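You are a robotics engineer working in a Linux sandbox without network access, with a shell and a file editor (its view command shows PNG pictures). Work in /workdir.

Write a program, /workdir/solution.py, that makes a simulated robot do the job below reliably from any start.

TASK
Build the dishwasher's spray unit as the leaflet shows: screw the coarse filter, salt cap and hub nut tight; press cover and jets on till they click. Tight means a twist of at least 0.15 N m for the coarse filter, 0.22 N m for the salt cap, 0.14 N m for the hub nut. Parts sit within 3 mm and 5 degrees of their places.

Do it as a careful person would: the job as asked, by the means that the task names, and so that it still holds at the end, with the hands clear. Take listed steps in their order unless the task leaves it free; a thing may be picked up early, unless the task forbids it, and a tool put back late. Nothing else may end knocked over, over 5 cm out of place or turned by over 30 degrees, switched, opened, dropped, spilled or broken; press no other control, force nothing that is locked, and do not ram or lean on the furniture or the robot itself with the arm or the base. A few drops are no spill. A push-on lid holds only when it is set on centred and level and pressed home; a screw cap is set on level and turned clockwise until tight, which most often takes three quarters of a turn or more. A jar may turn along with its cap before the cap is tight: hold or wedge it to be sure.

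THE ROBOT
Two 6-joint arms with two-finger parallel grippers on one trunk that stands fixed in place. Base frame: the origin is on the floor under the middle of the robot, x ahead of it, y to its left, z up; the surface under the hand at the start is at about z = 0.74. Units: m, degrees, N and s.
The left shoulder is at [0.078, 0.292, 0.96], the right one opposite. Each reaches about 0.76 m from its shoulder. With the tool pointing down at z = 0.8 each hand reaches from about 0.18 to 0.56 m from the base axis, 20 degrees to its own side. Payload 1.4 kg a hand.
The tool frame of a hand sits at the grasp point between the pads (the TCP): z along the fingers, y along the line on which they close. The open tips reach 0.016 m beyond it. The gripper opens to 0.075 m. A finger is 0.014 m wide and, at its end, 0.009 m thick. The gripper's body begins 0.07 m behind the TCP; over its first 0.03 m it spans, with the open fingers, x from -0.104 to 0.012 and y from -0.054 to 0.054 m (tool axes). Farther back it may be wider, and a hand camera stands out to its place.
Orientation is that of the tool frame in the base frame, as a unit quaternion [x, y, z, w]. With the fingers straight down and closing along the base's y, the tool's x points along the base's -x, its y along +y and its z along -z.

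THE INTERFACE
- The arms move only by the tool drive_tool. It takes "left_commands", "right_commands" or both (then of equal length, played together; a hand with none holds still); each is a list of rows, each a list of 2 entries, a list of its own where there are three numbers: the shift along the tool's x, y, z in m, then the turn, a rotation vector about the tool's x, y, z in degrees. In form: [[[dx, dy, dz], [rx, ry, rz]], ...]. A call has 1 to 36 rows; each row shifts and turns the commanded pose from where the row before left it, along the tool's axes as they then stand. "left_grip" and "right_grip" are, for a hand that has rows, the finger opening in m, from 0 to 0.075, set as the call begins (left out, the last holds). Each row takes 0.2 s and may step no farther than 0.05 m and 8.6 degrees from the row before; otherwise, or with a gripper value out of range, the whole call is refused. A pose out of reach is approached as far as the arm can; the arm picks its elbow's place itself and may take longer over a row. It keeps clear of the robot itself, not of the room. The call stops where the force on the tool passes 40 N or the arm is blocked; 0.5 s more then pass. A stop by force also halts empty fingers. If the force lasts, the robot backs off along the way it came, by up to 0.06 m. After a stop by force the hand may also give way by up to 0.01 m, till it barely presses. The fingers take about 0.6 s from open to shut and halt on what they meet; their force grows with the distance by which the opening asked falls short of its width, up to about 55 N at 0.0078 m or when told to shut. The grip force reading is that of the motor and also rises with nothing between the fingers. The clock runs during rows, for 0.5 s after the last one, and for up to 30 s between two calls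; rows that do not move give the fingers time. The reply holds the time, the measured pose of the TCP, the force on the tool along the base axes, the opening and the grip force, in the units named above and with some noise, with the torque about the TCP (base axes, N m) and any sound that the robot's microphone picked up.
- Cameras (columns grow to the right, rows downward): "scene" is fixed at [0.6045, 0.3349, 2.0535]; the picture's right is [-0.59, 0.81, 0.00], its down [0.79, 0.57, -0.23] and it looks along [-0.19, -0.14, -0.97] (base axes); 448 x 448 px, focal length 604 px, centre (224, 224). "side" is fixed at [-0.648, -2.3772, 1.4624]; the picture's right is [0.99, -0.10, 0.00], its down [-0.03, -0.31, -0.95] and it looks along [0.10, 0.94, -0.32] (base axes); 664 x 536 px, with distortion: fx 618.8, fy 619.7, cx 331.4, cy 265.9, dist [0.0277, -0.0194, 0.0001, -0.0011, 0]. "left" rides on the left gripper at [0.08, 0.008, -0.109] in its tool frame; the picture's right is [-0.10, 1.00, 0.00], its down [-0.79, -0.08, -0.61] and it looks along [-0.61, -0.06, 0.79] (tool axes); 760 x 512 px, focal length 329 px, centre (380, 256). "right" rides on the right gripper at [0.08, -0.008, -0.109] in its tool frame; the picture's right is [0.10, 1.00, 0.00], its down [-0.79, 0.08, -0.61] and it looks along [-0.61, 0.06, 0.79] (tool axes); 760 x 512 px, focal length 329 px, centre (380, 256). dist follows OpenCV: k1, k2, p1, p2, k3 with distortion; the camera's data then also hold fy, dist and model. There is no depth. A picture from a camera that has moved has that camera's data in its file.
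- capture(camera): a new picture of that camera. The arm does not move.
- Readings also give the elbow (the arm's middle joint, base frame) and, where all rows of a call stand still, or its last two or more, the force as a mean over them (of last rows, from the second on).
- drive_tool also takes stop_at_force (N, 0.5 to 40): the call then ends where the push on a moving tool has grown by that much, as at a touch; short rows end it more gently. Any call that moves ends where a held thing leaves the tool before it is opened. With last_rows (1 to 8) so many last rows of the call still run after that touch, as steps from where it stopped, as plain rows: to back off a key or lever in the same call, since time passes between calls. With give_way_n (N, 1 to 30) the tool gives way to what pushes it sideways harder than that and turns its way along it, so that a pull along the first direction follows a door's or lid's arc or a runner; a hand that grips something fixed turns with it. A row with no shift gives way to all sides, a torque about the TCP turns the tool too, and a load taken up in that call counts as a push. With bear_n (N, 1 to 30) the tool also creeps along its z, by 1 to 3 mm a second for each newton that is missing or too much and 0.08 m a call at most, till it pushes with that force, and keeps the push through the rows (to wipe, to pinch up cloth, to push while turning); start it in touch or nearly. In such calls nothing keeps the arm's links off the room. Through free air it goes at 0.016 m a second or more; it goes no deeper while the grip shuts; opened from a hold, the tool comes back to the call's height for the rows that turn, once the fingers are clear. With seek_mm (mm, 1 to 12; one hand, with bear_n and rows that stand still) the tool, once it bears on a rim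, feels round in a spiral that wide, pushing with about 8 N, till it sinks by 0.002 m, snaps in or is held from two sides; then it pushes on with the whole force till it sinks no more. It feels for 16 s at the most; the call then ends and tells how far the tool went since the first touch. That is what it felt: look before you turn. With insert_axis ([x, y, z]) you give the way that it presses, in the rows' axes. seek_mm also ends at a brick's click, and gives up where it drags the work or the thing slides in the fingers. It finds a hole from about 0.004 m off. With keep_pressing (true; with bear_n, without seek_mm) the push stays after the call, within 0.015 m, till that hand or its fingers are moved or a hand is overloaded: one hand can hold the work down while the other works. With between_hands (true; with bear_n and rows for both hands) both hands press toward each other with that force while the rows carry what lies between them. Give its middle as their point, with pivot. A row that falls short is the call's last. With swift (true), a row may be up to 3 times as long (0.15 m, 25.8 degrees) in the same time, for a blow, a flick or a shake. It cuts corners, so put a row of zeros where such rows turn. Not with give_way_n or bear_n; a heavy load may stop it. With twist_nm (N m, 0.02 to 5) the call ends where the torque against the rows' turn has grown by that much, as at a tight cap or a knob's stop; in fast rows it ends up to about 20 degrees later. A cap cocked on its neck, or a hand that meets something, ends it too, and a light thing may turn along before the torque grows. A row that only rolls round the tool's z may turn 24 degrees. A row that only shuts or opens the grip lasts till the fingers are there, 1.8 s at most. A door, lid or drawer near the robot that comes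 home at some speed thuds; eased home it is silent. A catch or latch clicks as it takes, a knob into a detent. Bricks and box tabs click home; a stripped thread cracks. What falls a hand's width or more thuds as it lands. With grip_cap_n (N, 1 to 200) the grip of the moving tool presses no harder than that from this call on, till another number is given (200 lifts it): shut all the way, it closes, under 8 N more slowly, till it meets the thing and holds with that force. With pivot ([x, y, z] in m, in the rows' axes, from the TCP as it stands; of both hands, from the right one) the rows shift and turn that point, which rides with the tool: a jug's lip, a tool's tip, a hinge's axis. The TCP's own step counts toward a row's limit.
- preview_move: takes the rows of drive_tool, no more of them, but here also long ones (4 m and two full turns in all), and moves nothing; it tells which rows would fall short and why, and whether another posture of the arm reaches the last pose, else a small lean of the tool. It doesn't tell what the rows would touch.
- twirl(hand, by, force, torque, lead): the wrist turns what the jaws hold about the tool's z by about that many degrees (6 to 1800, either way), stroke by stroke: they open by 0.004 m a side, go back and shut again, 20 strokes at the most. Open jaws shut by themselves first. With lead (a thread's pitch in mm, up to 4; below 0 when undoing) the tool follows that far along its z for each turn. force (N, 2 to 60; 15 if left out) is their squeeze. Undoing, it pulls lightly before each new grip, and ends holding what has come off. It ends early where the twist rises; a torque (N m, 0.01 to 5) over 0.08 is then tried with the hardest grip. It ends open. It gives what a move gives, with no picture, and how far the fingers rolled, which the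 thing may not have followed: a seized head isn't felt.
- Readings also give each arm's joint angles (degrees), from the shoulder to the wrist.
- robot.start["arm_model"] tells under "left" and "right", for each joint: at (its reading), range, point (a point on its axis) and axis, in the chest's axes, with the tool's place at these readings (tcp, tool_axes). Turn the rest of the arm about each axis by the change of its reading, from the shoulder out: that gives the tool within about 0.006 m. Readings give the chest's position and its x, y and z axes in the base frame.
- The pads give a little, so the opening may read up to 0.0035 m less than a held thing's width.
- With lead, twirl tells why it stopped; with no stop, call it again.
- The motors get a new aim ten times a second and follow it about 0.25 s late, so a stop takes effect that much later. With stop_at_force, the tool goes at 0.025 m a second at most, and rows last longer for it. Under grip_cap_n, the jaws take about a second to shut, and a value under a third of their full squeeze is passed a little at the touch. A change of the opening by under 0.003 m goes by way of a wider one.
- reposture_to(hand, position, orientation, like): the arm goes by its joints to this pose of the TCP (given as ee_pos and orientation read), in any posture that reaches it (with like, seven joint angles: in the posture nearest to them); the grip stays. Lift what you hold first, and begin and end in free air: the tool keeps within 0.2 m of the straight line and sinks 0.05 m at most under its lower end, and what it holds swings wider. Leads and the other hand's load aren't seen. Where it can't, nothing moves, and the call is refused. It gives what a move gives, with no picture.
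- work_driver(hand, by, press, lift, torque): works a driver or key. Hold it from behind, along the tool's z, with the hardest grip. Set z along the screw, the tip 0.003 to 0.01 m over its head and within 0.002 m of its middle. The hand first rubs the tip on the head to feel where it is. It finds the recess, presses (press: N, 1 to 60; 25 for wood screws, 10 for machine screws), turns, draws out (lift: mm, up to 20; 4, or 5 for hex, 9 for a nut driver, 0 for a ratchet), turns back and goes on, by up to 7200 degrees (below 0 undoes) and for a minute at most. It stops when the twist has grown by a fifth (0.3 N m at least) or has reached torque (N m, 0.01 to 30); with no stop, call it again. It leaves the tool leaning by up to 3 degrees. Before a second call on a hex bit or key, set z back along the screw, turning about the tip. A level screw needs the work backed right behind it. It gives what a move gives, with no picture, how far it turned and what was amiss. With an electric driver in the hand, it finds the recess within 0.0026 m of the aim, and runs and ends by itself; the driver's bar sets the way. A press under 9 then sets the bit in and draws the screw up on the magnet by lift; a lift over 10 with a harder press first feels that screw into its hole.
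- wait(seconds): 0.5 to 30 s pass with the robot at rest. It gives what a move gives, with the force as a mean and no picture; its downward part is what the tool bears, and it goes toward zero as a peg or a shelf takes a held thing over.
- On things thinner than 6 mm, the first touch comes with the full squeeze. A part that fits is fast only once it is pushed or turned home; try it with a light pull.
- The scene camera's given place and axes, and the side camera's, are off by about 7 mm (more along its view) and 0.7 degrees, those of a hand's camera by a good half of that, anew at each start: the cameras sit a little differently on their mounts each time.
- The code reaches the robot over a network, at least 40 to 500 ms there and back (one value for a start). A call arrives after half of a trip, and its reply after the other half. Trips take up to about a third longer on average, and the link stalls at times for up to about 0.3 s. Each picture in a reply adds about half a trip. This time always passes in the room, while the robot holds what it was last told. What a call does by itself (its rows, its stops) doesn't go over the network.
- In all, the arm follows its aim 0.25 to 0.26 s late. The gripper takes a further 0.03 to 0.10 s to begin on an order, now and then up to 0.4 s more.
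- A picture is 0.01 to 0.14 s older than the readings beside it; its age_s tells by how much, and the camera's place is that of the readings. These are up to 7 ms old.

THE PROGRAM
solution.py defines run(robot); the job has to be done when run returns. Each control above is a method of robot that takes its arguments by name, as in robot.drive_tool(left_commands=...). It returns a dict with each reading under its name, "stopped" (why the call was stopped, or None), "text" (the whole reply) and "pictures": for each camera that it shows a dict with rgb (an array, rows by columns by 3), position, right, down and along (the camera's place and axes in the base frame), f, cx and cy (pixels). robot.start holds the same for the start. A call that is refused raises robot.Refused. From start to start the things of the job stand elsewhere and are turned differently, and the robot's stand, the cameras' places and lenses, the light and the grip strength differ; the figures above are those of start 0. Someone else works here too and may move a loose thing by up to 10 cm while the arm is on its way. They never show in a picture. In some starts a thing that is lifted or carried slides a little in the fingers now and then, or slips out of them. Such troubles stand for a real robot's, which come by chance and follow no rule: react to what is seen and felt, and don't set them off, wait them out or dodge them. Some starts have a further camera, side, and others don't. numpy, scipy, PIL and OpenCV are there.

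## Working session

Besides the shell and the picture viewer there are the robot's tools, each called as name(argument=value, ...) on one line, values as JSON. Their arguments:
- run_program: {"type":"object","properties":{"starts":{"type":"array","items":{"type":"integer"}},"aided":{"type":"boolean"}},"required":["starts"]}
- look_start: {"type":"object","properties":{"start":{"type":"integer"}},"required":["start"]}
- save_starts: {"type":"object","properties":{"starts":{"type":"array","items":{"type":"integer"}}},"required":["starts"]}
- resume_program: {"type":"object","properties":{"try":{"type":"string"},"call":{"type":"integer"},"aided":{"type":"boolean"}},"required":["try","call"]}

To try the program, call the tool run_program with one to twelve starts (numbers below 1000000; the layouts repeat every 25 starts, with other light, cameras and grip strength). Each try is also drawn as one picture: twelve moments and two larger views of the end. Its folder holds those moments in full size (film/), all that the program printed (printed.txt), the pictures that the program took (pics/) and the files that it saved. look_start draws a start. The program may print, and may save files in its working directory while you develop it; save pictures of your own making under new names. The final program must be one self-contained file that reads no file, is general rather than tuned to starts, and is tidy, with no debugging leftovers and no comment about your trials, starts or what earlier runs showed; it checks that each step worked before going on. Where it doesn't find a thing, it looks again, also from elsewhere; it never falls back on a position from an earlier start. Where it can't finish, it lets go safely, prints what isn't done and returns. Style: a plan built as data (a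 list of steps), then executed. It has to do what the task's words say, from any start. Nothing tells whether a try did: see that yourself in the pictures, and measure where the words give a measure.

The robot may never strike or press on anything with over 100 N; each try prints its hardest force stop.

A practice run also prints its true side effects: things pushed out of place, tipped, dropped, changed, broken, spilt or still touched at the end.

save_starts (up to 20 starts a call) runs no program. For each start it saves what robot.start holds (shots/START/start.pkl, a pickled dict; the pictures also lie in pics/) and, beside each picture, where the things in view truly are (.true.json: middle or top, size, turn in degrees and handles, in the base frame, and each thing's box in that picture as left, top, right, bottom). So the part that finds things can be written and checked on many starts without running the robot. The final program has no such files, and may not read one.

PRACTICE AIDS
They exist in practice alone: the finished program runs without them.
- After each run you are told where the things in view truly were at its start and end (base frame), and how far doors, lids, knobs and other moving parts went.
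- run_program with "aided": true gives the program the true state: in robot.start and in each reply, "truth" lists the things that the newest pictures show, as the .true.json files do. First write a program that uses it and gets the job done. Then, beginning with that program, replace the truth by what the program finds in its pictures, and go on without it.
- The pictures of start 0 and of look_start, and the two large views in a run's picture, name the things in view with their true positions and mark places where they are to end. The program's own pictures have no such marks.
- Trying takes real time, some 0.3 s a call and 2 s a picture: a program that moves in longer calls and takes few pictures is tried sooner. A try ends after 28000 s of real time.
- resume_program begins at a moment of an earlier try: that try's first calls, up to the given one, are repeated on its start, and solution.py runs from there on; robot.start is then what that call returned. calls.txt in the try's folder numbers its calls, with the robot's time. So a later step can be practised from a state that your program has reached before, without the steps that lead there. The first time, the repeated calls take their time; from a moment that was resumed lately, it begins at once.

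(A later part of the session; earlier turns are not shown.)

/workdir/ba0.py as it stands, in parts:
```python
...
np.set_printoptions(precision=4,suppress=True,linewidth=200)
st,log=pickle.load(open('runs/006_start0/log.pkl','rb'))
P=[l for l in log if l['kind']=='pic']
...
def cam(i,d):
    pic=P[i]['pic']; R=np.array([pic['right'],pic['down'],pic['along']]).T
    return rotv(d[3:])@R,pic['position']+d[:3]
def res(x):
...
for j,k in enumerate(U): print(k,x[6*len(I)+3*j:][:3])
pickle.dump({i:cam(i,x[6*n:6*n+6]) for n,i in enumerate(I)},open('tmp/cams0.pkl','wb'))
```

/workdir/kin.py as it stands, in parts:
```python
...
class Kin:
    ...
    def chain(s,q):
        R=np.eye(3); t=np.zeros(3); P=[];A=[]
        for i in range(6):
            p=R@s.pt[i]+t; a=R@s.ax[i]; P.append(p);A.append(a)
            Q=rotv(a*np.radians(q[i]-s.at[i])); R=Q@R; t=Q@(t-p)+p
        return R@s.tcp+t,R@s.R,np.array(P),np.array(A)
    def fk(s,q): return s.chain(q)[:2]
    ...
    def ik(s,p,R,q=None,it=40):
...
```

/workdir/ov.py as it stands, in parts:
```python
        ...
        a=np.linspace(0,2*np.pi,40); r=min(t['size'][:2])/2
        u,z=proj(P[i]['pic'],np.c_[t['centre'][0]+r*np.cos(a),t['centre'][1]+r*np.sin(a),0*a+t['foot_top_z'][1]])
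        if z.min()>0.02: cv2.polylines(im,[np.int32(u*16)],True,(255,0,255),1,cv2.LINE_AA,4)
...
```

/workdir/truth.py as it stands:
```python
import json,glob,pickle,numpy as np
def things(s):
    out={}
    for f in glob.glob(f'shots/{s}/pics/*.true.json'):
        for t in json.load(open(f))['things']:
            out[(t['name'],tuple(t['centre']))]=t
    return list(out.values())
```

View /workdir/tmp/a.png

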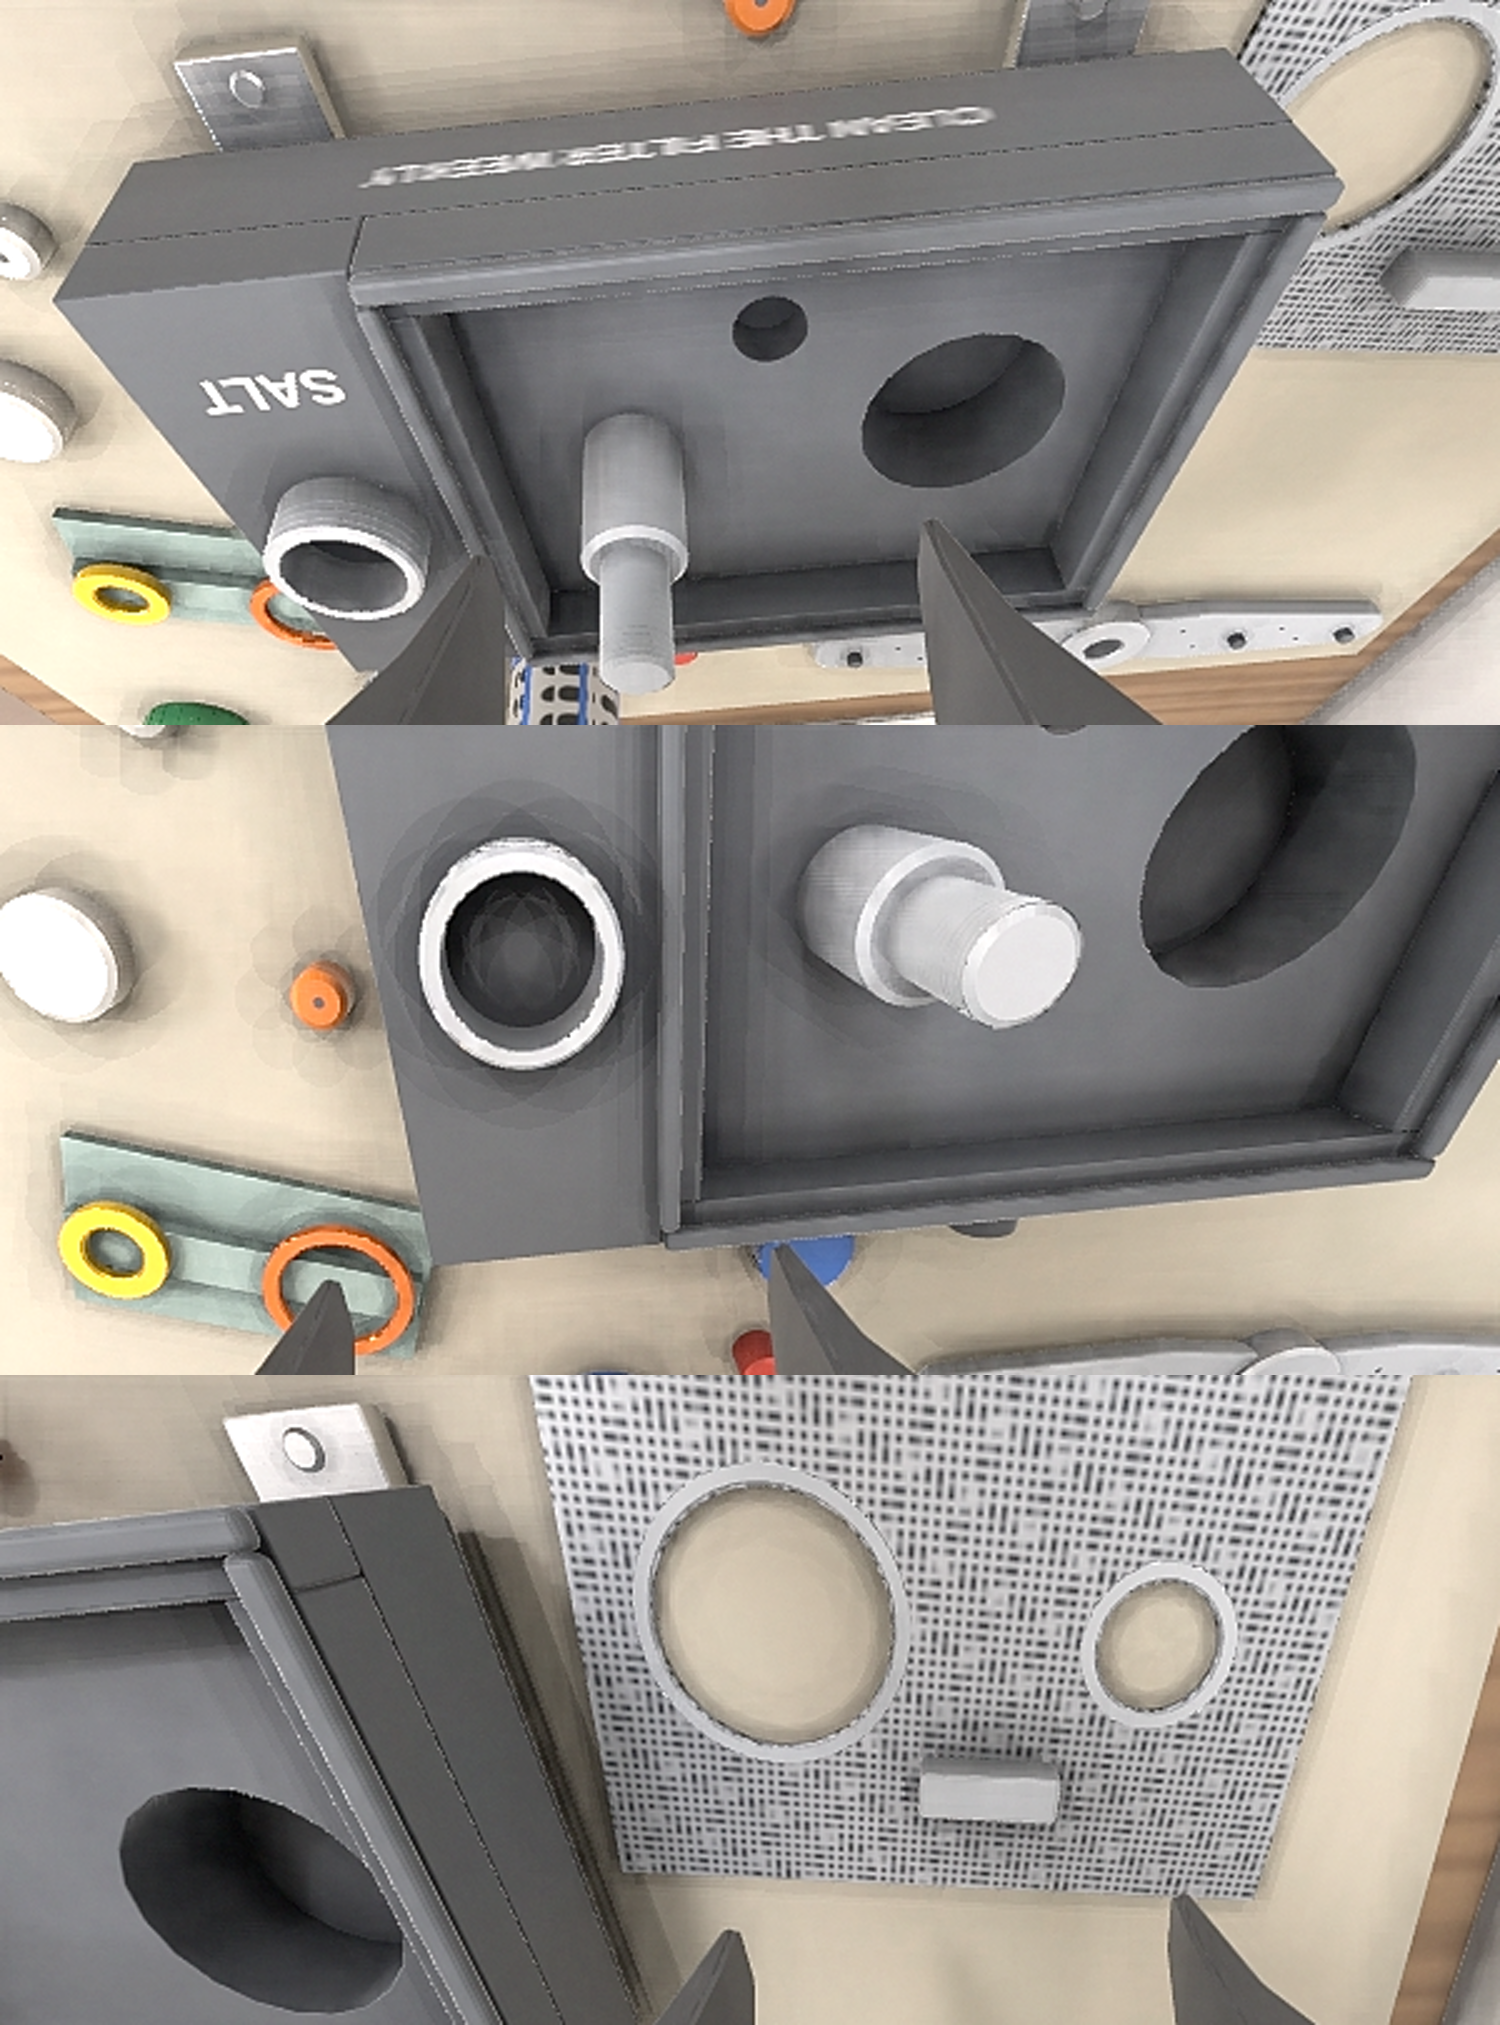

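```bash
cd /workdir; mkdir -p src; cat > src/geom.py <<'EOF'
import cv2
import numpy as np
from scipy.spatial.transform import Rotation

# ---------------------------------------------------------------- poses (4 x 4 matrices)

X, Y, Z = np.eye(3)


def unit(v):
    return v / (np.linalg.norm(v, axis=-1, keepdims=True) + 1e-12)


def skew(v):
    return np.array([[0, -v[2], v[1]], [v[2], 0, -v[0]], [-v[1], v[0], 0]])


def rot(vector):
    """The rotation matrix of a rotation vector in radians."""
    angle = np.linalg.norm(vector)
    if angle < 1e-12:
        return np.eye(3)
    k = skew(np.asarray(vector) / angle)
    return np.eye(3) + np.sin(angle) * k + (1 - np.cos(angle)) * k @ k


def turn(axis, degrees):
    return rot(np.asarray(axis) * np.radians(degrees))


def rotvec(matrix):
    return Rotation.from_matrix(matrix).as_rotvec()


def pose(position=(0, 0, 0), rotation=np.eye(3)):
    T = np.eye(4)
    T[:3, :3], T[:3, 3] = rotation, position
    return T


def inverse(T):
    return pose(-T[:3, :3].T @ T[:3, 3], T[:3, :3].T)


def apply(T, points):
    return np.asarray(points) @ T[:3, :3].T + T[:3, 3]


def nudged(T, step):
    """T shifted by step[:3] and turned about its own origin by step[3:], along the outer axes."""
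    return pose(T[:3, 3] + step[:3], rot(step[3:]) @ T[:3, :3])


def difference(A, B):
    """The step that nudges B into A."""
    return np.r_[A[:3, 3] - B[:3, 3], rotvec(A[:3, :3] @ B[:3, :3].T)]


def shifted(T, shift):
    return pose(T[:3, 3] + shift, T[:3, :3])


def heading(T):
    return np.degrees(np.arctan2(T[1, 0], T[0, 0]))


def wrap(degrees, period=360.0):
    return (degrees + period / 2) % period - period / 2
EOF
cat > src/shape.py <<'EOF'


# ---------------------------------------------------------------- shapes of things

class Shape:
    """A thing as a camera sees it: points along its edges, and solids that hide what lies behind.

    An edge point has a tangent, the normals of its two faces and the radius of its rounding. It counts
    where it is part of the outline or, if it is a crease, wherever one of its faces is seen. Its shade
    is 1 where the thing is the lighter side of the edge, -1 where it is the darker, else 0.
    """

    def __init__(self):
        self.edges = np.zeros((0, 15))
        self.tubes, self.boxes = [], []

    def edge(self, points, tangent, one, other, bevel=0.0, shade=0, crease=False):
        rows = np.zeros((len(points), 15))
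        rows[:, 0:3] = points - bevel * (np.asarray(one) + other)
        rows[:, 3:6], rows[:, 6:9], rows[:, 9:12], rows[:, 12:] = tangent, one, other, (bevel, shade, crease)
        self.edges = np.vstack([self.edges, rows])

    def circle(self, centre, radius, face=1, hole=False, count=48, **look):
        """The upper (face 1) or lower (face -1) rim of an upright cylinder or hole."""
        angles = (np.arange(count) + 0.5) * 2 * np.pi / count
        out = np.c_[np.cos(angles), np.sin(angles), np.zeros(count)]
        self.edge(centre + radius * out, np.cross(Z, out), face * Z, -out if hole else out, **look)

    def line(self, start, end, one, other, count=20, **look):
        start, end = np.array(start), np.array(end)
        self.edge(start + np.linspace(0.06, 0.94, count)[:, None] * (end - start), unit(end - start), one, other, **look)

    def flanks(self, xy, radius, low, high, count=8, shade=0):
        """The two straight outlines of an upright cylinder."""
        axis = np.c_[np.tile(xy, (count, 1)), np.linspace(low, high, count + 2)[1:-1]]
        for side in (1, -1):
            self.edge(axis, side * Z, np.zeros(3), np.zeros(3), bevel=radius, shade=shade)

    def cylinder(self, radius, low, high, xy=(0, 0), bore=0.0, bevel=0.0005, shade=0, count=48, crease=False):
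        self.circle((*xy, high), radius, count=count, bevel=bevel, shade=shade, crease=crease)
        self.circle((*xy, low), radius, face=-1, count=count, bevel=bevel, shade=shade)
        self.flanks(xy, radius, low + bevel, high - bevel, max(2, count // 6), shade)
        self.tubes.append((*xy, bore, radius, low, high))

    def box(self, low, high, bevel=0.0, shade=0, count=20, crease=False):
        corners = np.array([low, high])
        for a, b, c in ((0, 1, 2), (1, 2, 0), (2, 0, 1)):
            for i, j in ((0, 0), (0, 1), (1, 0), (1, 1)):
                ends = corners.copy()
                ends[:, b], ends[:, c] = corners[i, b], corners[j, c]
                self.line(*ends, (2 * i - 1) * np.eye(3)[b], (2 * j - 1) * np.eye(3)[c],
                          count=max(3, count // 4) if a == 2 else count, bevel=bevel, shade=shade, crease=crease and a != 2)
        self.boxes.append(corners)

    def outline(self, eye):
        """The edge points as they lie for an eye there, the way out of the thing at each, and which of them show."""
        core, tangent, one, other, bevel = (self.edges[:, i] for i in (np.s_[0:3], np.s_[3:6], np.s_[6:9], np.s_[9:12], 12))
        ray = core - eye
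        across = ray - np.sum(ray * tangent, 1, keepdims=True) * tangent
        out = unit(np.cross(tangent, ray))
        flank = ~one.any(1)
        fronts = (np.sum(one * ray, 1) < 0).astype(int) + (np.sum(other * ray, 1) < 0)
        creased = (fronts == 2) & (self.edges[:, 14] > 0)
        out *= np.where(flank | (np.sum(out * np.where(creased[:, None], other, one + other), 1) > 0), 1, -1)[:, None]
        sine = np.clip(bevel / np.linalg.norm(across, axis=1), 0, 0.99)[:, None]
        lean = np.where(creased[:, None], unit(one + other), out * np.sqrt(1 - sine ** 2) - unit(across) * sine)
        return core + bevel[:, None] * lean, out, flank | (fronts == 1) | creased

    def hides(self, eye, points, margin=0.0):
        """Which of the points the thing's solids hide from the eye."""
        ray = points - eye
        ray = np.where(np.abs(ray) < 1e-9, 1e-9, ray)
        hidden = np.zeros(len(points), bool)
        for low, high in self.boxes:
            a, b = (low - margin - eye) / ray, (high + margin - eye) / ray
            hidden |= np.maximum(np.minimum(a, b).max(1), 0) < np.minimum(np.maximum(a, b).min(1), 1)
        for x, y, bore, radius, low, high in self.tubes:
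            a, b = (low - margin - eye[2]) / ray[:, 2], (high + margin - eye[2]) / ray[:, 2]
            enter, leave = np.maximum(np.minimum(a, b), 0), np.minimum(np.maximum(a, b), 1)
            offset, flat = eye[:2] - (x, y), ray[:, :2]
            nearest = np.clip(-(flat @ offset) / np.sum(flat * flat, 1), enter, leave)
            near, first, last = (np.linalg.norm(offset + t[:, None] * flat, axis=1) for t in (nearest, enter, leave))
            hidden |= (enter < leave) & (near < radius + margin) & (np.maximum(first, last) > bore - margin)
        return hidden
EOF
cat > ba1.py <<'EOF'
exec(open('src/geom.py').read()); exec(open('src/shape.py').read())
import pickle,sys,os
from scipy.optimize import least_squares
from truth import things
np.set_printoptions(precision=4,suppress=True,linewidth=200)
st,log=pickle.load(open('runs/006_start0/log.pkl','rb'))
P=[l for l in log if l['kind']=='pic']
G=dict(tx=.3585,ty=.1853,tyaw=0,W=.075,ys=-.11,y0=-.05,y1=.15,zb=.075,zr=.082,rb=.002,ny=-.079,nro=.02,nri=.015,nz=.091,nb=.0015,r1=.014,zs=.098,b1=.0015,r2=.009,zt=.132,b2=.0015,zf=.055,sx=0,sy=.095,sr=.0265,dx=-.034,dy=.041,dr=.0105,
 seal_i=.021,washer_i=.0095,fb=.025,fc=.055,fi=.0235,cb=.02,cz0=.04,cz1=.044,ci=.018,chw=.005,chl=.027,hubi=.01,peg1=.13,peg2=.072,pegr=.004,pegz=.018,bz=.01,bw=.019,bx=.055,tw=.012,tl=.145,pz=.003,
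 pbx=-.045,pby=0,pbi=.0265,pbo=.031,psx=.05,psy=0,psi=.016,pso=.02,hx=.01,hy=-.04,hl=.015,hw=.005,hb=.0015,pl=.093,pw=.068,prz=.0035,f=329.3,k1=0,
 bv_valve=.001,bv_cover=.001,bv_nut=.001,bv_cap=.001,bv_oj=.001,bv_wj=.001,r_valve=.009,r_cover=.016,r_nut=.0165,r_cap=.026,r_oj=.008,r_wj=.008,r_seal=.026,r_washer=.017,r_fine=.028,r_coarse=.028,r_hub=.023,z_seal=.005,z_washer=.006)
T0={}
for t in things(0):
    n={'drain valve':'valve','mesh plate':'plate','fine filter':'fine','salt seal':'seal','bearing washer':'washer','spray arm':'arm','pump cover':'cover','coarse filter':'coarse','salt cap':'cap','hub nut':'nut','orange jet':'oj','white jet':'wj'}.get(t['name'])
    if n:
        if n in T0: n+='2'
        T0[n]=t; G[n+'_x'],G[n+'_y']=t['centre'][:2]
        if n in('plate','arm','coarse'): G[n+'_yaw']=np.radians(t['yaw'])
G0=dict(G)
def model(g,n):
    s=Shape()
    if n=='tub':
        W=g['W']
        s.box((-W,g['ys'],0),(W,g['y0']+.01,g['zb']),shade=-1)
        s.box((-W,g['y0'],-.0),(W,g['y1'],g['zr']),bevel=g['rb'],shade=-1); s.boxes.pop()
        s.edges=s.edges[(s.edges[:,2]>.012)&~((np.abs(s.edges[:,1]-g['y0'])<.0125)&(np.abs(s.edges[:,4])<.5))] if 0 else s.edges
        s.boxes=[np.array(b) for b in [((-W,g['ys'],0),(W,g['y0'],g['zb'])),((-W,g['y0'],0),(W,g['y1'],g['zf']))]]
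        e=.0015;zr=g['zr']-e
        s.boxes+=[np.array(b) for b in [((-W+e,g['y0'],0),(-W+.008,g['y1']-e,zr)),((W-.008,g['y0'],0),(W-e,g['y1']-e,zr)),((-W+e,g['y0'],0),(W-e,g['y0']+.008,zr)),((-W+e,g['y1']-.008,0),(W-e,g['y1']-e,zr))]]
        s.use=(s.edges[:,2]>.012)&~((np.abs(s.edges[:,1]+.045)<.0125)&(np.abs(s.edges[:,4])<.5))&~((np.abs(s.edges[:,5])>.5)&(s.edges[:,1]>0))
        n0=len(s.edges)
        s.cylinder(g['nro'],g['zb'],g['nz'],(0,g['ny']),bevel=g['nb'],shade=1)
        s.circle((0,g['ny'],g['nz']),g['nri'],hole=True,crease=True,shade=1)
        s.cylinder(g['r1'],g['zf'],g['zs'],bevel=g['b1'],shade=1); s.cylinder(g['r2'],g['zs']-.005,g['zt'],bevel=g['b2'],shade=1)
        s.circle((g['sx'],g['sy'],g['zf']),g['sr'],hole=True,crease=True,shade=1); s.circle((g['dx'],g['dy'],g['zf']),g['dr'],hole=True,crease=True,shade=1,count=24)
        z=s.edges[n0:,2]; s.use=np.r_[s.use,s.edges[n0:,8]>-.5]
        return s,pose((g['tx'],g['ty'],.74),rot(Z*g['tyaw']))
    t=T0[n]; k=n.rstrip('2'); h=t['size'][2]
    if k in('valve','cover','nut','cap','oj','wj'): s.cylinder(g['r_'+k],0,h,bevel=g['bv_'+k],count=36)
    elif k in('seal','washer'):
        s.cylinder(g['r_'+k],0,g['z_'+k],bore=g[k+'_i']); s.circle((0,0,g['z_'+k]),g[k+'_i'],hole=True); s.circle((0,0,0),g[k+'_i'],hole=True,face=-1)
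    elif k=='fine':
        s.cylinder(g['fb'],0,.06); s.cylinder(g['r_fine'],g['fc'],h); s.circle((0,0,h),g['fi'],hole=True)
    elif k=='coarse':
        s.cylinder(g['cb'],0,g['cz1']); s.cylinder(g['r_coarse'],g['cz0'],g['cz1']); s.circle((0,0,g['cz1']),g['ci'],hole=True,crease=True); s.box((-g['chl'],-g['chw'],g['cz1']),(g['chl'],g['chw'],h),bevel=.0015,count=10)
    elif k=='arm':
        s.cylinder(g['r_hub'],0,h); s.circle((0,0,h),g['hubi'],hole=True,crease=True,shade=1)
        for sx in(1,-1):
            for p in('peg1','peg2'): s.cylinder(g['pegr'],g['bz'],g['pegz'],(sx*g[p],0),count=12,shade=-1)
            for sy in(1,-1):
                for z,f in((0,-Z),(g['bz'],Z)): s.line((sx*g['bx'],sy*g['bw'],z),(sx*.138,sy*g['tw'],z),f,sy*Y,bevel=.002)
            s.boxes.append(np.array([(-.14,-.01,0),(.14,.01,g['bz'])]))
    elif k=='plate':
        s.box((-g['pl'],-g['pw'],0),(g['pl'],g['pw'],g['pz']))
        for a in 'bs':
            s.circle((g[f'p{a}x'],g[f'p{a}y'],g['prz']),g[f'p{a}i'],hole=True); s.circle((g[f'p{a}x'],g[f'p{a}y'],g['prz']),g[f'p{a}o'],crease=True,shade=1)
        s.box((g['hx']-g['hl'],g['hy']-g['hw'],g['pz']),(g['hx']+g['hl'],g['hy']+g['hw'],h),bevel=g['hb'],count=8)
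    s.use=np.ones(len(s.edges),bool)
    return s,pose((g[n+'_x'],g[n+'_y'],t['foot_top_z'][0]),rot(Z*g.get(n+'_yaw',0)))
names=['tub']+list(T0)
def proj(C,Xw,g):
    c=apply(inverse(C),Xw); xy=c[:,:2]/np.maximum(c[:,2:],1e-3); return xy*(1+g['k1']*np.sum(xy*xy,1,keepdims=True))*g['f']+[379.5,255.5]
FING=np.zeros((512,760),np.uint8)
for pl in ([(288,217),(300,217),(306,512),(130,512),(130,378)],[(463,203),(478,203),(665,385),(665,512),(480,512),(464,270)],[(0,375),(760,375),(760,512),(0,512)]): cv2.fillPoly(FING,[np.array(pl)],1)
def measure(i,C,M,g,rng):
    im=P[i]['pic']['rgb'].astype('float32'); out={}
    for n,(s,T) in M.items():
        eye=apply(inverse(T),C[:3,3]); pts,o,ok=s.outline(eye); ok=ok&s.use; W=apply(T,pts)
        ok&=apply(inverse(C),W)[:,2]>.04
        u=proj(C,W,g); ui=np.clip(np.round(u),0,[759,511]).astype(int)
        ok&=(u>5).all(1)&(u[:,0]<755)&(u[:,1]<500)&(FING[ui[:,1],ui[:,0]]==0)
        ok&=~s.hides(eye,pts+o*.0008+unit(eye-pts)*.002)
        for m,(s2,T2) in M.items():
            if m!=n: ok&=~s2.hides(apply(inverse(T2),C[:3,3]),apply(inverse(T2),W),.001)
        idx=np.flatnonzero(ok)
        if len(idx)<4: continue
        u=u[idx]; t=unit(proj(C,apply(T,pts[idx]+1e-4*s.edges[idx,3:6]),g)-u); nn=np.c_[-t[:,1],t[:,0]]
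        nn*=np.sign(np.sum(nn*(proj(C,apply(T,pts[idx]+1e-4*o[idx]),g)-u),1))[:,None]
        d=np.arange(-rng-1,rng+1.01,.5); prof=0
        for a in(-1,0,1):
            q=(u[:,None]+d[None,:,None]*nn[:,None]+a*t[:,None]).astype('float32'); prof=prof+cv2.remap(im,q[...,0],q[...,1],cv2.INTER_LINEAR,borderMode=cv2.BORDER_REPLICATE)/3
        gr=(prof[:,:-3]-prof[:,3:]); dd=d[:-3]+.75; lum=gr.mean(2); chro=np.linalg.norm(gr-lum[...,None],axis=2)
        sh=s.edges[idx,13][:,None]
        mag=np.where(sh==0,np.hypot(lum,2*chro),np.maximum(sh*lum,0))
        sc=mag*np.exp(-.5*(dd/(rng*.7))**2); pk=(mag[:,1:-1]>=mag[:,:-2])&(mag[:,1:-1]>mag[:,2:]); j=np.argmax(sc[:,1:-1]*pk,1)+1; r=np.arange(len(j))
        a,b,c=mag[r,j-1],mag[r,j],mag[r,j+1]; off=dd[j]+.5*np.clip(.5*(a-c)/(a-2*b+c-1e-9),-.5,.5); good=pk[r,j-1]&(b>6)
        out[n]=(idx[good],(u+off[:,None]*nn)[good],nn[good],np.minimum(b[good]/25,1),u[good])
    return out
if os.path.exists('tmp/ba1.pkl'):
    g,C=pickle.load(open('tmp/ba1.pkl','rb')); G.update({k:v for k,v in g.items() if k in G})
else:
    C={i:pose(p,R) for i,(R,p) in pickle.load(open('tmp/cams0.pkl','rb')).items()}
def read(i):
    pic=P[i]['pic']; return pose(pic['position'],Rotation.from_matrix(np.array([pic['right'],pic['down'],pic['along']]).T).as_matrix())
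for i,j in((9,8),(10,4),(13,2),(14,2),(15,2)):
    if i not in C or not os.path.exists('tmp/ba1.pkl'): C[i]=C[j]@inverse(read(j))@read(i)
for a in sys.argv[2:]:
    k,v=a.split('='); G[k]=G0[k]=float(v)
I=sorted(C); keys=list(G)
def resid(n,sT,Ci,m,g):
    s,T=sT; idx,u,nn,w,_=m; pts=s.outline(apply(inverse(T),Ci[:3,3]))[0][idx]
    return np.sum((proj(Ci,apply(T,pts),g)-u)*nn,1)
for rng in eval(sys.argv[1]):
    free=rng>0; rng=abs(rng)
    M={n:model(G,n) for n in names}; meas={i:measure(i,C[i],M,G,rng) for i in I}
    D={}
    if free:
      for k in keys:
        g=dict(G); e=1e-2 if k=='f' else 1e-5; g[k]+=e
        for n in names:
            m=model(g,n)
            if k in('f','k1') or not(np.array_equal(m[0].edges,M[n][0].edges) and np.array_equal(m[1],M[n][1])): D.setdefault(n,[]).append((k,m,g,e))
    N=len(keys)+6*len(I); H=np.zeros((N,N)); b=np.zeros(N); allr=[]
    for ii,i in enumerate(I):
        for n,m in meas[i].items():
            r=resid(n,M[n],C[i],m,G); cols=[];Jm=[]
            for a in range(6): Jm.append((resid(n,M[n],nudged(C[i],1e-5*np.eye(6)[a]),m,G)-r)/1e-5); cols.append(len(keys)+6*ii+a)
            for k,mm,g,e in D.get(n,[]): Jm.append((resid(n,mm,C[i],m,g)-r)/e); cols.append(keys.index(k))
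            Jm=np.clip(np.array(Jm).T,-2e4,2e4); w=m[3]/(1+(r/(rng*.25))**2)/.7**2
            H[np.ix_(cols,cols)]+=Jm.T@(w[:,None]*Jm); b[cols]+=Jm.T@(w*r); allr+=list(r)
        d=difference(C[i],read(i)); c=len(keys)+6*ii+np.arange(6); w=1/np.array([.01]*3+[.05]*3)**2; H[c,c]+=w; b[c]+=w*d
    for j,k in enumerate(keys):
        sg=3 if k=='f' else .01 if k=='k1' else .02 if 'yaw' in k else .0002 if k[-2:] in('_x','_y') else .003
        H[j,j]+=1/sg**2; b[j]+=(G[k]-G0[k])/sg**2
    x=-np.linalg.solve(H,b)
    if free:
        for j,k in enumerate(keys): G[k]+=x[j]
    for ii,i in enumerate(I): C[i]=nudged(C[i],x[len(keys)+6*ii:][:6])
    print(rng,len(allr),np.median(np.abs(allr)))
sd=np.sqrt(np.diag(np.linalg.inv(H)))
print(' '.join(f'{k}={G[k]*1000:.2f}({sd[j]*1000:.2f})' for j,k in enumerate(keys)))
for i in I: d=difference(C[i],read(i)); print(i,np.round(d[:3]*1000,1),np.round(np.degrees(d[3:]),2))
pickle.dump((G,C),open('tmp/ba1.pkl','wb'))
M={n:model(G,n) for n in names}
for i in I:
    im=cv2.resize(np.clip(255*(P[i]['pic']['rgb'][:380,:,::-1]/220)**.8,0,255).astype('uint8'),None,fx=2,fy=2,interpolation=cv2.INTER_CUBIC)
    for n,m in measure(i,C[i],M,G,2).items():
        for u,v in zip(m[1],m[4]): cv2.circle(im,np.int32((v*2+.5)*16),20,(0,255,0) if np.linalg.norm(u-v)<.7 else (0,0,255),-1,cv2.LINE_AA,4)
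    cv2.imwrite(f'tmp/ba_{i}.png',im)
EOF
rm -f tmp/ba1.pkl; time python3 ba1.py "[-8,-8,-6,-6,8,6,5,4,3,3,2,2]"; python3 -c "
import cv2,numpy as np
cv2.imwrite('tmp/a.png',np.vstack([cv2.imread(f'tmp/ba_{i}.png')[:620] for i in (3,10,12)]))"
```

```text
8 13531 2.1521862812487407
8 13625 1.43616656826856
6 13488 1.051399192007322
6 13529 1.0272920297103838
8 13664 1.1316170484193107
6 13549 0.47016957536474113
5 13503 0.3704749503698964
4 13481 0.31799191626409784
3 13387 0.2737599918101754
3 13388 0.2544981732651297
2 13134 0.23093435039800536
2 13108 0.2218999632632429
tx=360.22(0.08) ty=184.75(0.10) tyaw=-0.26(0.40) W=74.78(0.06) ys=-109.64(0.09) y0=-50.00(3.00) y1=149.94(0.11) zb=75.14(0.10) zr=81.53(0.43) rb=2.67(0.65) ny=-78.00(0.06) nro=20.14(0.03) nri=16.00(0.02) nz=93.65(0.10) nb=1.72(0.13) r1=14.02(0.03) zs=98.22(1.00) b1=1.40(1.29) r2=8.92(0.03) zt=131.29(0.46) b2=-0.67(0.69) zf=56.19(0.13) sx=-0.03(0.05) sy=95.07(0.08) sr=28.41(0.03) dx=-36.02(0.07) dy=40.11(0.07) dr=9.50(0.04) seal_i=21.13(0.04) washer_i=10.25(0.05) fb=25.98(0.06) fc=52.22(0.08) fi=24.30(0.06) cb=18.12(0.05) cz0=40.48(0.10) cz1=45.39(0.08) ci=18.04(0.04) chw=6.22(0.06) chl=27.88(0.08) hubi=9.55(0.05) peg1=129.70(0.11) peg2=71.87(0.09) pegr=3.99(0.04) pegz=19.41(0.11) bz=14.95(0.10) bw=18.92(0.28) bx=54.99(2.99) tw=11.60(0.09) tl=145.00(3.00) pz=3.41(0.26) pbx=-45.06(0.17) pby=-0.33(0.11) pbi=29.48(0.09) pbo=33.16(0.07) psx=50.58(0.20) psy=-0.02(0.15) psi=16.77(0.11) pso=20.33(0.09) hx=11.27(0.15) hy=-36.77(0.11) hl=17.76(0.20) hw=6.51(0.07) hb=1.11(0.45) pl=91.47(0.17) pw=66.85(0.11) prz=5.61(0.22) f=329595.11(185.81) k1=-0.07(0.32) bv_valve=2.26(0.14) bv_cover=1.76(0.16) bv_nut=2.29(0.28) bv_cap=2.22(0.15) bv_oj=1.27(0.24) bv_wj=1.51(0.16) r_valve=8.95(0.04) r_cover=16.02(0.04) r_nut=16.60(0.06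) r_cap=26.24(0.06) r_oj=7.60(0.06) r_wj=7.97(0.04) r_seal=25.85(0.04) r_washer=16.85(0.03) r_fine=28.00(0.03) r_coarse=27.96(0.04) r_hub=21.90(0.06) z_seal=5.16(0.11) z_washer=6.03(0.10) valve_x=528.55(0.08) valve_y=185.20(0.08) plate_x=326.51(0.13) plate_y=440.01(0.16) plate_yaw=1434.79(1.41) fine_x=561.09(0.09) fine_y=122.12(0.08) seal_x=475.26(0.07) seal_y=30.73(0.07) washer_x=450.15(0.08) washer_y=-38.98(0.08) arm_x=566.60(0.12) arm_y=402.47(0.13) arm_yaw=-1646.06(0.57) cover_x=362.26(0.08) cover_y=-20.82(0.09) coarse_x=568.57(0.09) coarse_y=34.42(0.08) coarse_yaw=-3111.45(3.40) cap_x=588.65(0.12) cap_y=-91.94(0.12) nut_x=477.93(0.10) nut_y=197.37(0.08) oj_x=267.02(0.12) oj_y=227.00(0.15) oj2_x=379.08(0.09) oj2_y=47.78(0.09) wj_x=360.54(0.12) wj_y=-148.49(0.14) wj2_x=308.75(0.09) wj2_y=21.15(0.10)
0 [ 2.8 -5.4  1.7] [2.25 0.57 0.6 ]
1 [ 2.9 -3.5  1.5] [1.68 0.82 1.32]
2 [ 3.3 -6.4  0.6] [2.19 0.41 0.66]
3 [ 3.4 -3.7  0.1] [2.47 0.14 0.79]
4 [ 3.6 -5.8  2.7] [2.04 1.14 0.63]
5 [ 1.7 -4.1  5.9] [2.54 1.1  0.89]
6 [ 1.3 -3.8  4.9] [2.7  0.09 0.88]
7 [ 2.6 -2.8 -5.6] [ 2.71 -0.32  0.49]
8 [ 4.3 -3.  -3.8] [2.23 0.67 0.65]
9 [13.2 -1.9  4.2] [1.86 3.14 0.12]
10 [ 5.1 -8.3 13.9] [ 2.89  1.84 -0.01]
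11 [ 3.8 -1.7  0.8] [1.72 0.39 1.21]
12 [ 7.8 -8.4  7.4] [0.79 4.03 0.98]
13 [ 1.1 -2.1  7.3] [2.6  0.75 0.46]
14 [ 1.7 -4.3 -0.4] [1.57 0.6  1.3 ]
15 [ 2.2 -3.9  0.8] [1.47 1.42 1.72]
16 [ 2.4 -2.3  0.7] [1.98 0.44 1.48]
17 [ 3.  -2.   0.4] [ 2.29 -0.19  1.03]
18 [ 2.3 -3.  -0.4] [ 2.27 -0.38  1.07]
19 [ 2.9 -5.6  1.7] [2.23 0.56 0.63]
real	1m7.743s
user	1m7.182s
sys	0m0.536s
```

View /workdir/tmp/a.png

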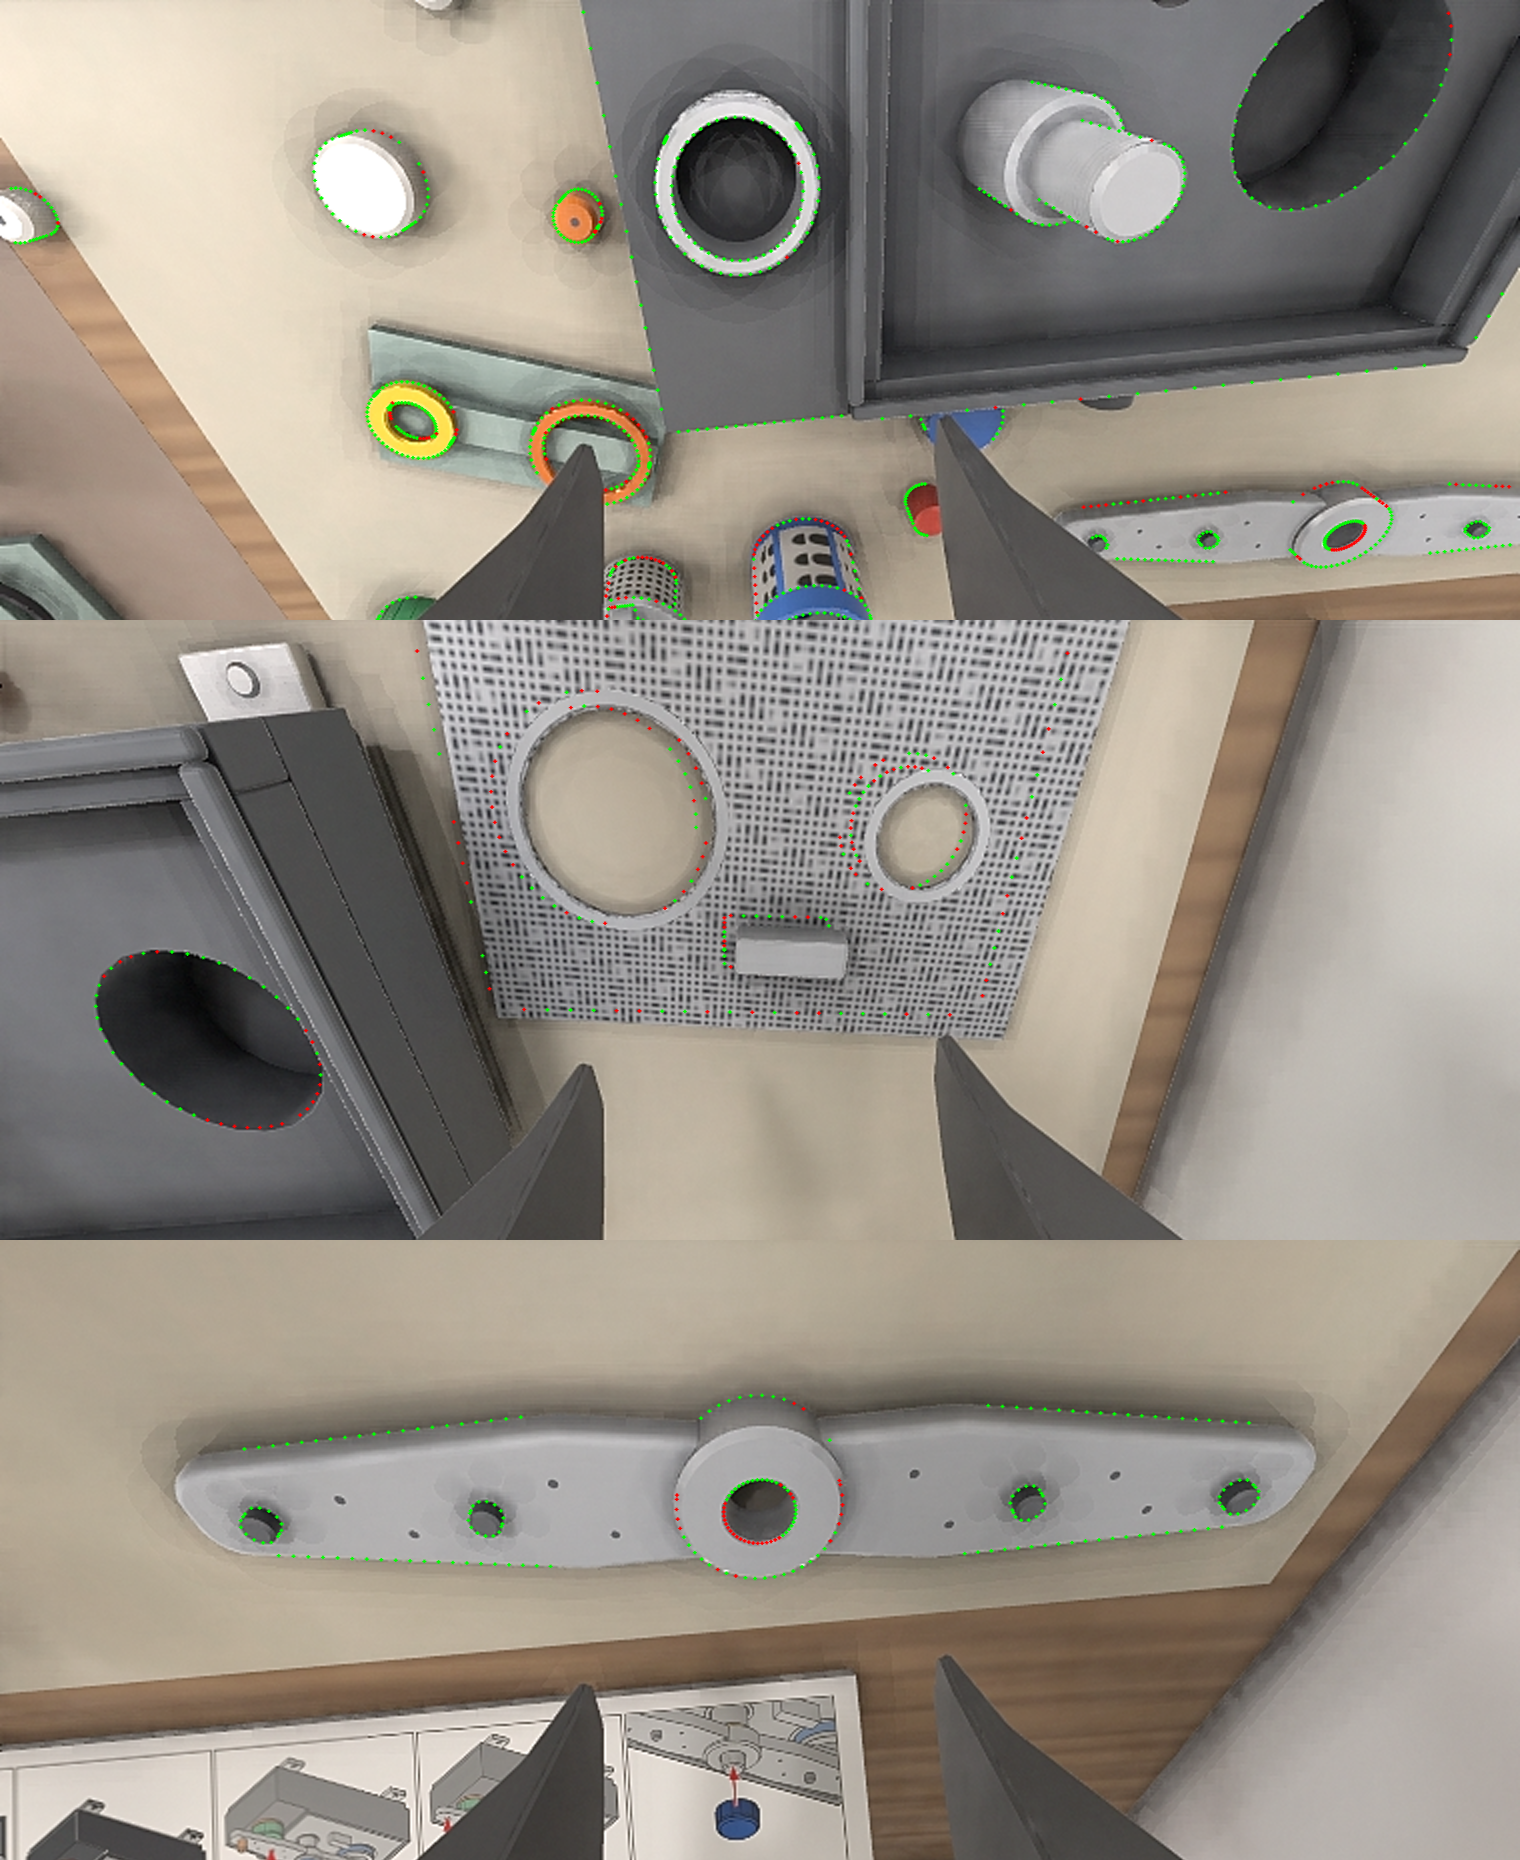

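```bash
cd /workdir; cat > cal0.py <<'EOF'
exec(open('src/geom.py').read())
import pickle
from kin import Kin,J
from scipy.optimize import least_squares
np.set_printoptions(precision=2,suppress=True,linewidth=200)
st,log=pickle.load(open('runs/006_start0/log.pkl','rb'))
P=[l for l in log if l['kind']=='pic']
G,C=pickle.load(open('tmp/ba1.pkl','rb'))
k=Kin(st,'left')
def read(i):
    pic=P[i]['pic']; return pose(pic['position'],Rotation.from_matrix(np.array([pic['right'],pic['down'],pic['along']]).T).as_matrix())
I=[i for i in C if i not in(9,10,12,13)]
Q={};Ms=[]
for i in I:
    r=P[i]['r']; T=pose(r['left_ee_pos'],Rotation.from_quat(r['left_orientation']).as_matrix())
    M=inverse(T)@read(i); Ms.append(M)
M0=pose(np.mean([m[:3,3] for m in Ms],0),Rotation.from_matrix([m[:3,:3] for m in Ms]).mean().as_matrix())
print(M0*1000); print(np.std([difference(m,M0) for m in Ms],0)*1000)
for i in I:
    T=read(i)@inverse(M0); q0=np.array(P[i]['r']['left_joint angles'])[J]; Q[i]=k.ik(T[:3,3],T[:3,:3],q0)[0]; print(i,Q[i],Q[i]-q0)
def grav(q):
    p,R,Pt,A=k.chain(q)
    ms=[(1,(Pt[1]+Pt[2])/2,1.4),(2,(Pt[2]+Pt[3])/2,1.0),(3,Pt[4],.45),(5,Pt[5]+R[:,2]*.03,.9)]
    return np.array([sum(A[j]@np.cross(c-Pt[j],[0,0,-9.81*m]) for l,c,m in ms if l>=j) for j in range(6)])
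def res(x,mode):
    out=[]
    for i in I:
        q=Q[i]+x[:6]+x[12:18]*grav(Q[i])*mode[0]+x[18:24]*(Q[i]-[0,40,90,60,90,0])/57*mode[1]
        p,R=k.fk(q); Cc=nudged(pose(),x[24:30]*np.r_[[.001]*3,[.0175]*3]*mode[2])@pose(p,R)@nudged(M0,x[6:12]*np.r_[[.001]*3,[.0175]*3])
        d=difference(C[i],Cc); out+=list(d[:3]*1000/.3)+list(np.degrees(d[3:])/.1)
    return np.r_[out,x/np.r_[[2]*6,[4]*3,[.5]*3,[.3,.3,.3,1,1,1],[1]*6,[2]*3,[.3]*3]]
for mode in[(0,0,0),(1,0,0),(1,1,0),(1,0,1),(1,1,1)]:
    s=least_squares(res,np.zeros(30),args=(mode,)); r=s.fun[:-30].reshape(-1,6)*[.3,.3,.3,.1,.1,.1]
    print(mode,r.std(0),s.x.reshape(5,6),sep='\n')
print(r)
EOF
python3 cal0.py
```

```text
[[ -97.34 -786.97 -609.26   80.06]
 [ 995.25  -77.29  -59.18    7.55]
 [  -0.52 -612.13  790.76 -108.78]
 [   0.      0.      0.   1000.  ]]
[0.26 0.37 0.15 0.61 1.18 1.29]
0 [14.74 27.14 77.12 75.72 89.77 14.8 ] [ 0.04  0.04 -0.08  0.02 -0.03 -0.  ]
1 [ 16.98  10.98 103.59  46.89  95.56  16.05] [-0.02 -0.02  0.09 -0.01 -0.04 -0.05]
2 [12.7  42.8  59.47 77.33 90.1  12.58] [-0.    0.1  -0.13  0.13 -0.   -0.02]
3 [27.02 38.44 71.57 70.49 90.04 26.96] [ 0.12  0.04 -0.03 -0.01  0.04 -0.04]
4 [ 3.01 28.65 91.69 60.22 90.23  3.1 ] [-0.09  0.05 -0.11  0.02  0.03 -0.  ]
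5 [ 15.05  19.65 100.54  60.11  89.99 -54.24] [-0.05  0.15 -0.16  0.01 -0.01 -0.04]
6 [ 33.28  29.9   82.66  67.14  89.81 -36.83] [-0.02  0.1  -0.24  0.14  0.01 -0.03]
7 [22.59 20.85 91.7  67.53 90.01 92.4 ] [-0.01  0.05  0.   -0.07 -0.09  0.1 ]
8 [  1.9   15.76 105.88  58.63  90.18  71.98] [ 0.   -0.04  0.08 -0.07 -0.02 -0.02]
11 [ 24.13  -7.59 130.46  39.04  97.99  22.91] [ 0.03  0.01 -0.04  0.04 -0.01  0.01]
16 [35.76 46.17 75.36 38.47 92.28  5.8 ] [ 0.06  0.07 -0.14  0.17 -0.02 -0.  ]
17 [45.21 41.37 90.41 38.94 92.46 14.9 ] [-0.09  0.07 -0.09  0.04 -0.04 -0.1 ]
18 [45.25 34.02 72.14 64.72 92.43 14.95] [-0.05  0.12 -0.16  0.12  0.03 -0.05]
19 [14.39 27.36 77.35 74.66 90.34 14.25] [-0.01  0.06 -0.05 -0.14  0.04 -0.05]
14 [ 21.46  46.24  72.42  33.65 100.28  18.53] [ 0.06  0.04 -0.08  0.05 -0.02  0.03]
15 [28.23 47.26 71.31 26.07 95.23  7.14] [ 0.03 -0.04  0.11 -0.03  0.03 -0.06]
(0, 0, 0)
[1.11 1.85 0.88 0.14 0.24 0.12]
[[ 0.61  1.13 -1.88  1.95  2.47  1.25]
 [-1.45  0.31  1.12  0.45  0.24 -0.09]
 [ 0.    0.    0.    0.    0.    0.  ]
 [ 0.    0.    0.    0.    0.    0.  ]
 [ 0.    0.    0.    0.    0.    0.  ]]
(1, 0, 0)
[1.23 1.78 0.78 0.14 0.19 0.12]
[[ 0.62  1.54 -1.78  1.99  2.46  1.27]
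 [-1.18  0.39  1.76  0.48  0.19 -0.1 ]
 [-0.   -0.04 -0.07  0.49 -1.16  0.  ]
 [ 0.    0.    0.    0.    0.    0.  ]
 [ 0.    0.    0.    0.    0.    0.  ]]
(1, 1, 0)
[0.66 0.78 0.68 0.16 0.19 0.25]
[[ 1.14 -0.03 -2.05  2.3   2.49  1.3 ]
 [-1.22  0.14  2.36  0.53  0.16 -0.09]
 [-0.    0.12 -0.04  0.15 -0.23  0.  ]
 [-1.27 -0.88  0.48 -0.49  0.27 -0.02]
 [ 0.    0.    0.    0.    0.    0.  ]]
(1, 0, 1)
[0.48 0.47 0.41 0.08 0.15 0.14]
[[ 0.01 -0.51  0.4   1.21  2.16  1.31]
 [-0.81  0.55  2.98  0.49 -0.02 -0.1 ]
 [ 0.    0.04 -0.05  0.62  0.51 -0.  ]
 [-0.    0.   -0.    0.   -0.   -0.  ]
 [ 5.66  2.81  0.6   0.29 -0.12 -0.6 ]]
(1, 1, 1)
[0.46 0.43 0.37 0.08 0.13 0.1 ]
[[ 0.23  0.51 -0.61  1.54  2.18  1.37]
 [-0.74  0.46  3.09  0.49  0.01 -0.1 ]
 [-0.   -0.04  0.07  0.27  0.14 -0.  ]
 [-0.36  0.47  0.05 -0.36 -0.27 -0.13]
 [ 5.27  3.04  0.3   0.26 -0.14 -0.55]]
[[-0.27 -0.39  0.4   0.03  0.07 -0.13]
 [-0.12  0.36  0.16 -0.08  0.09  0.14]
 [ 0.24 -0.67 -0.61 -0.01 -0.22 -0.08]
 [ 0.43  0.34  0.58  0.12  0.12  0.03]
 [-0.09 -0.21 -0.15 -0.02  0.06 -0.03]
 [-0.09  0.36 -0.07 -0.04  0.08  0.01]
 [-0.18 -0.34  0.1   0.03 -0.12 -0.1 ]
 [-0.68 -0.48 -0.01  0.09 -0.06 -0.1 ]
 [ 0.72  0.65 -0.22 -0.12  0.02  0.15]
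 [ 0.08  0.18  0.07 -0.11 -0.04  0.03]
 [ 0.68  0.84 -0.07 -0.13 -0.07  0.11]
 [ 0.07  0.02  0.12 -0.02 -0.01 -0.14]
 [-0.35 -0.23 -0.72  0.1  -0.05 -0.1 ]
 [-0.2  -0.56  0.28  0.03  0.04 -0.11]
 [-0.87 -0.01 -0.45 -0.   -0.23 -0.03]
 [ 0.76  0.23  0.62 -0.11  0.32  0.19]]
```

```bash
cd /workdir; python3 -c "
import cv2, numpy as np
ims=[cv2.imread(f'shots/{i}/pics/000_{\"left\" if i%2 else \"right\"}.png')[:330] for i in [1,2,3,4,5,7,8,9,13,16,18,20,21,22,27,31]]
ims=[cv2.resize(i,None,fx=.8,fy=.8,interpolation=cv2.INTER_AREA) for i in ims]
cv2.imwrite('tmp/a.png',np.vstack([np.hstack(ims[i*3:i*3+3]) for i in range(5)]))
"
```

```text
(no output)
```

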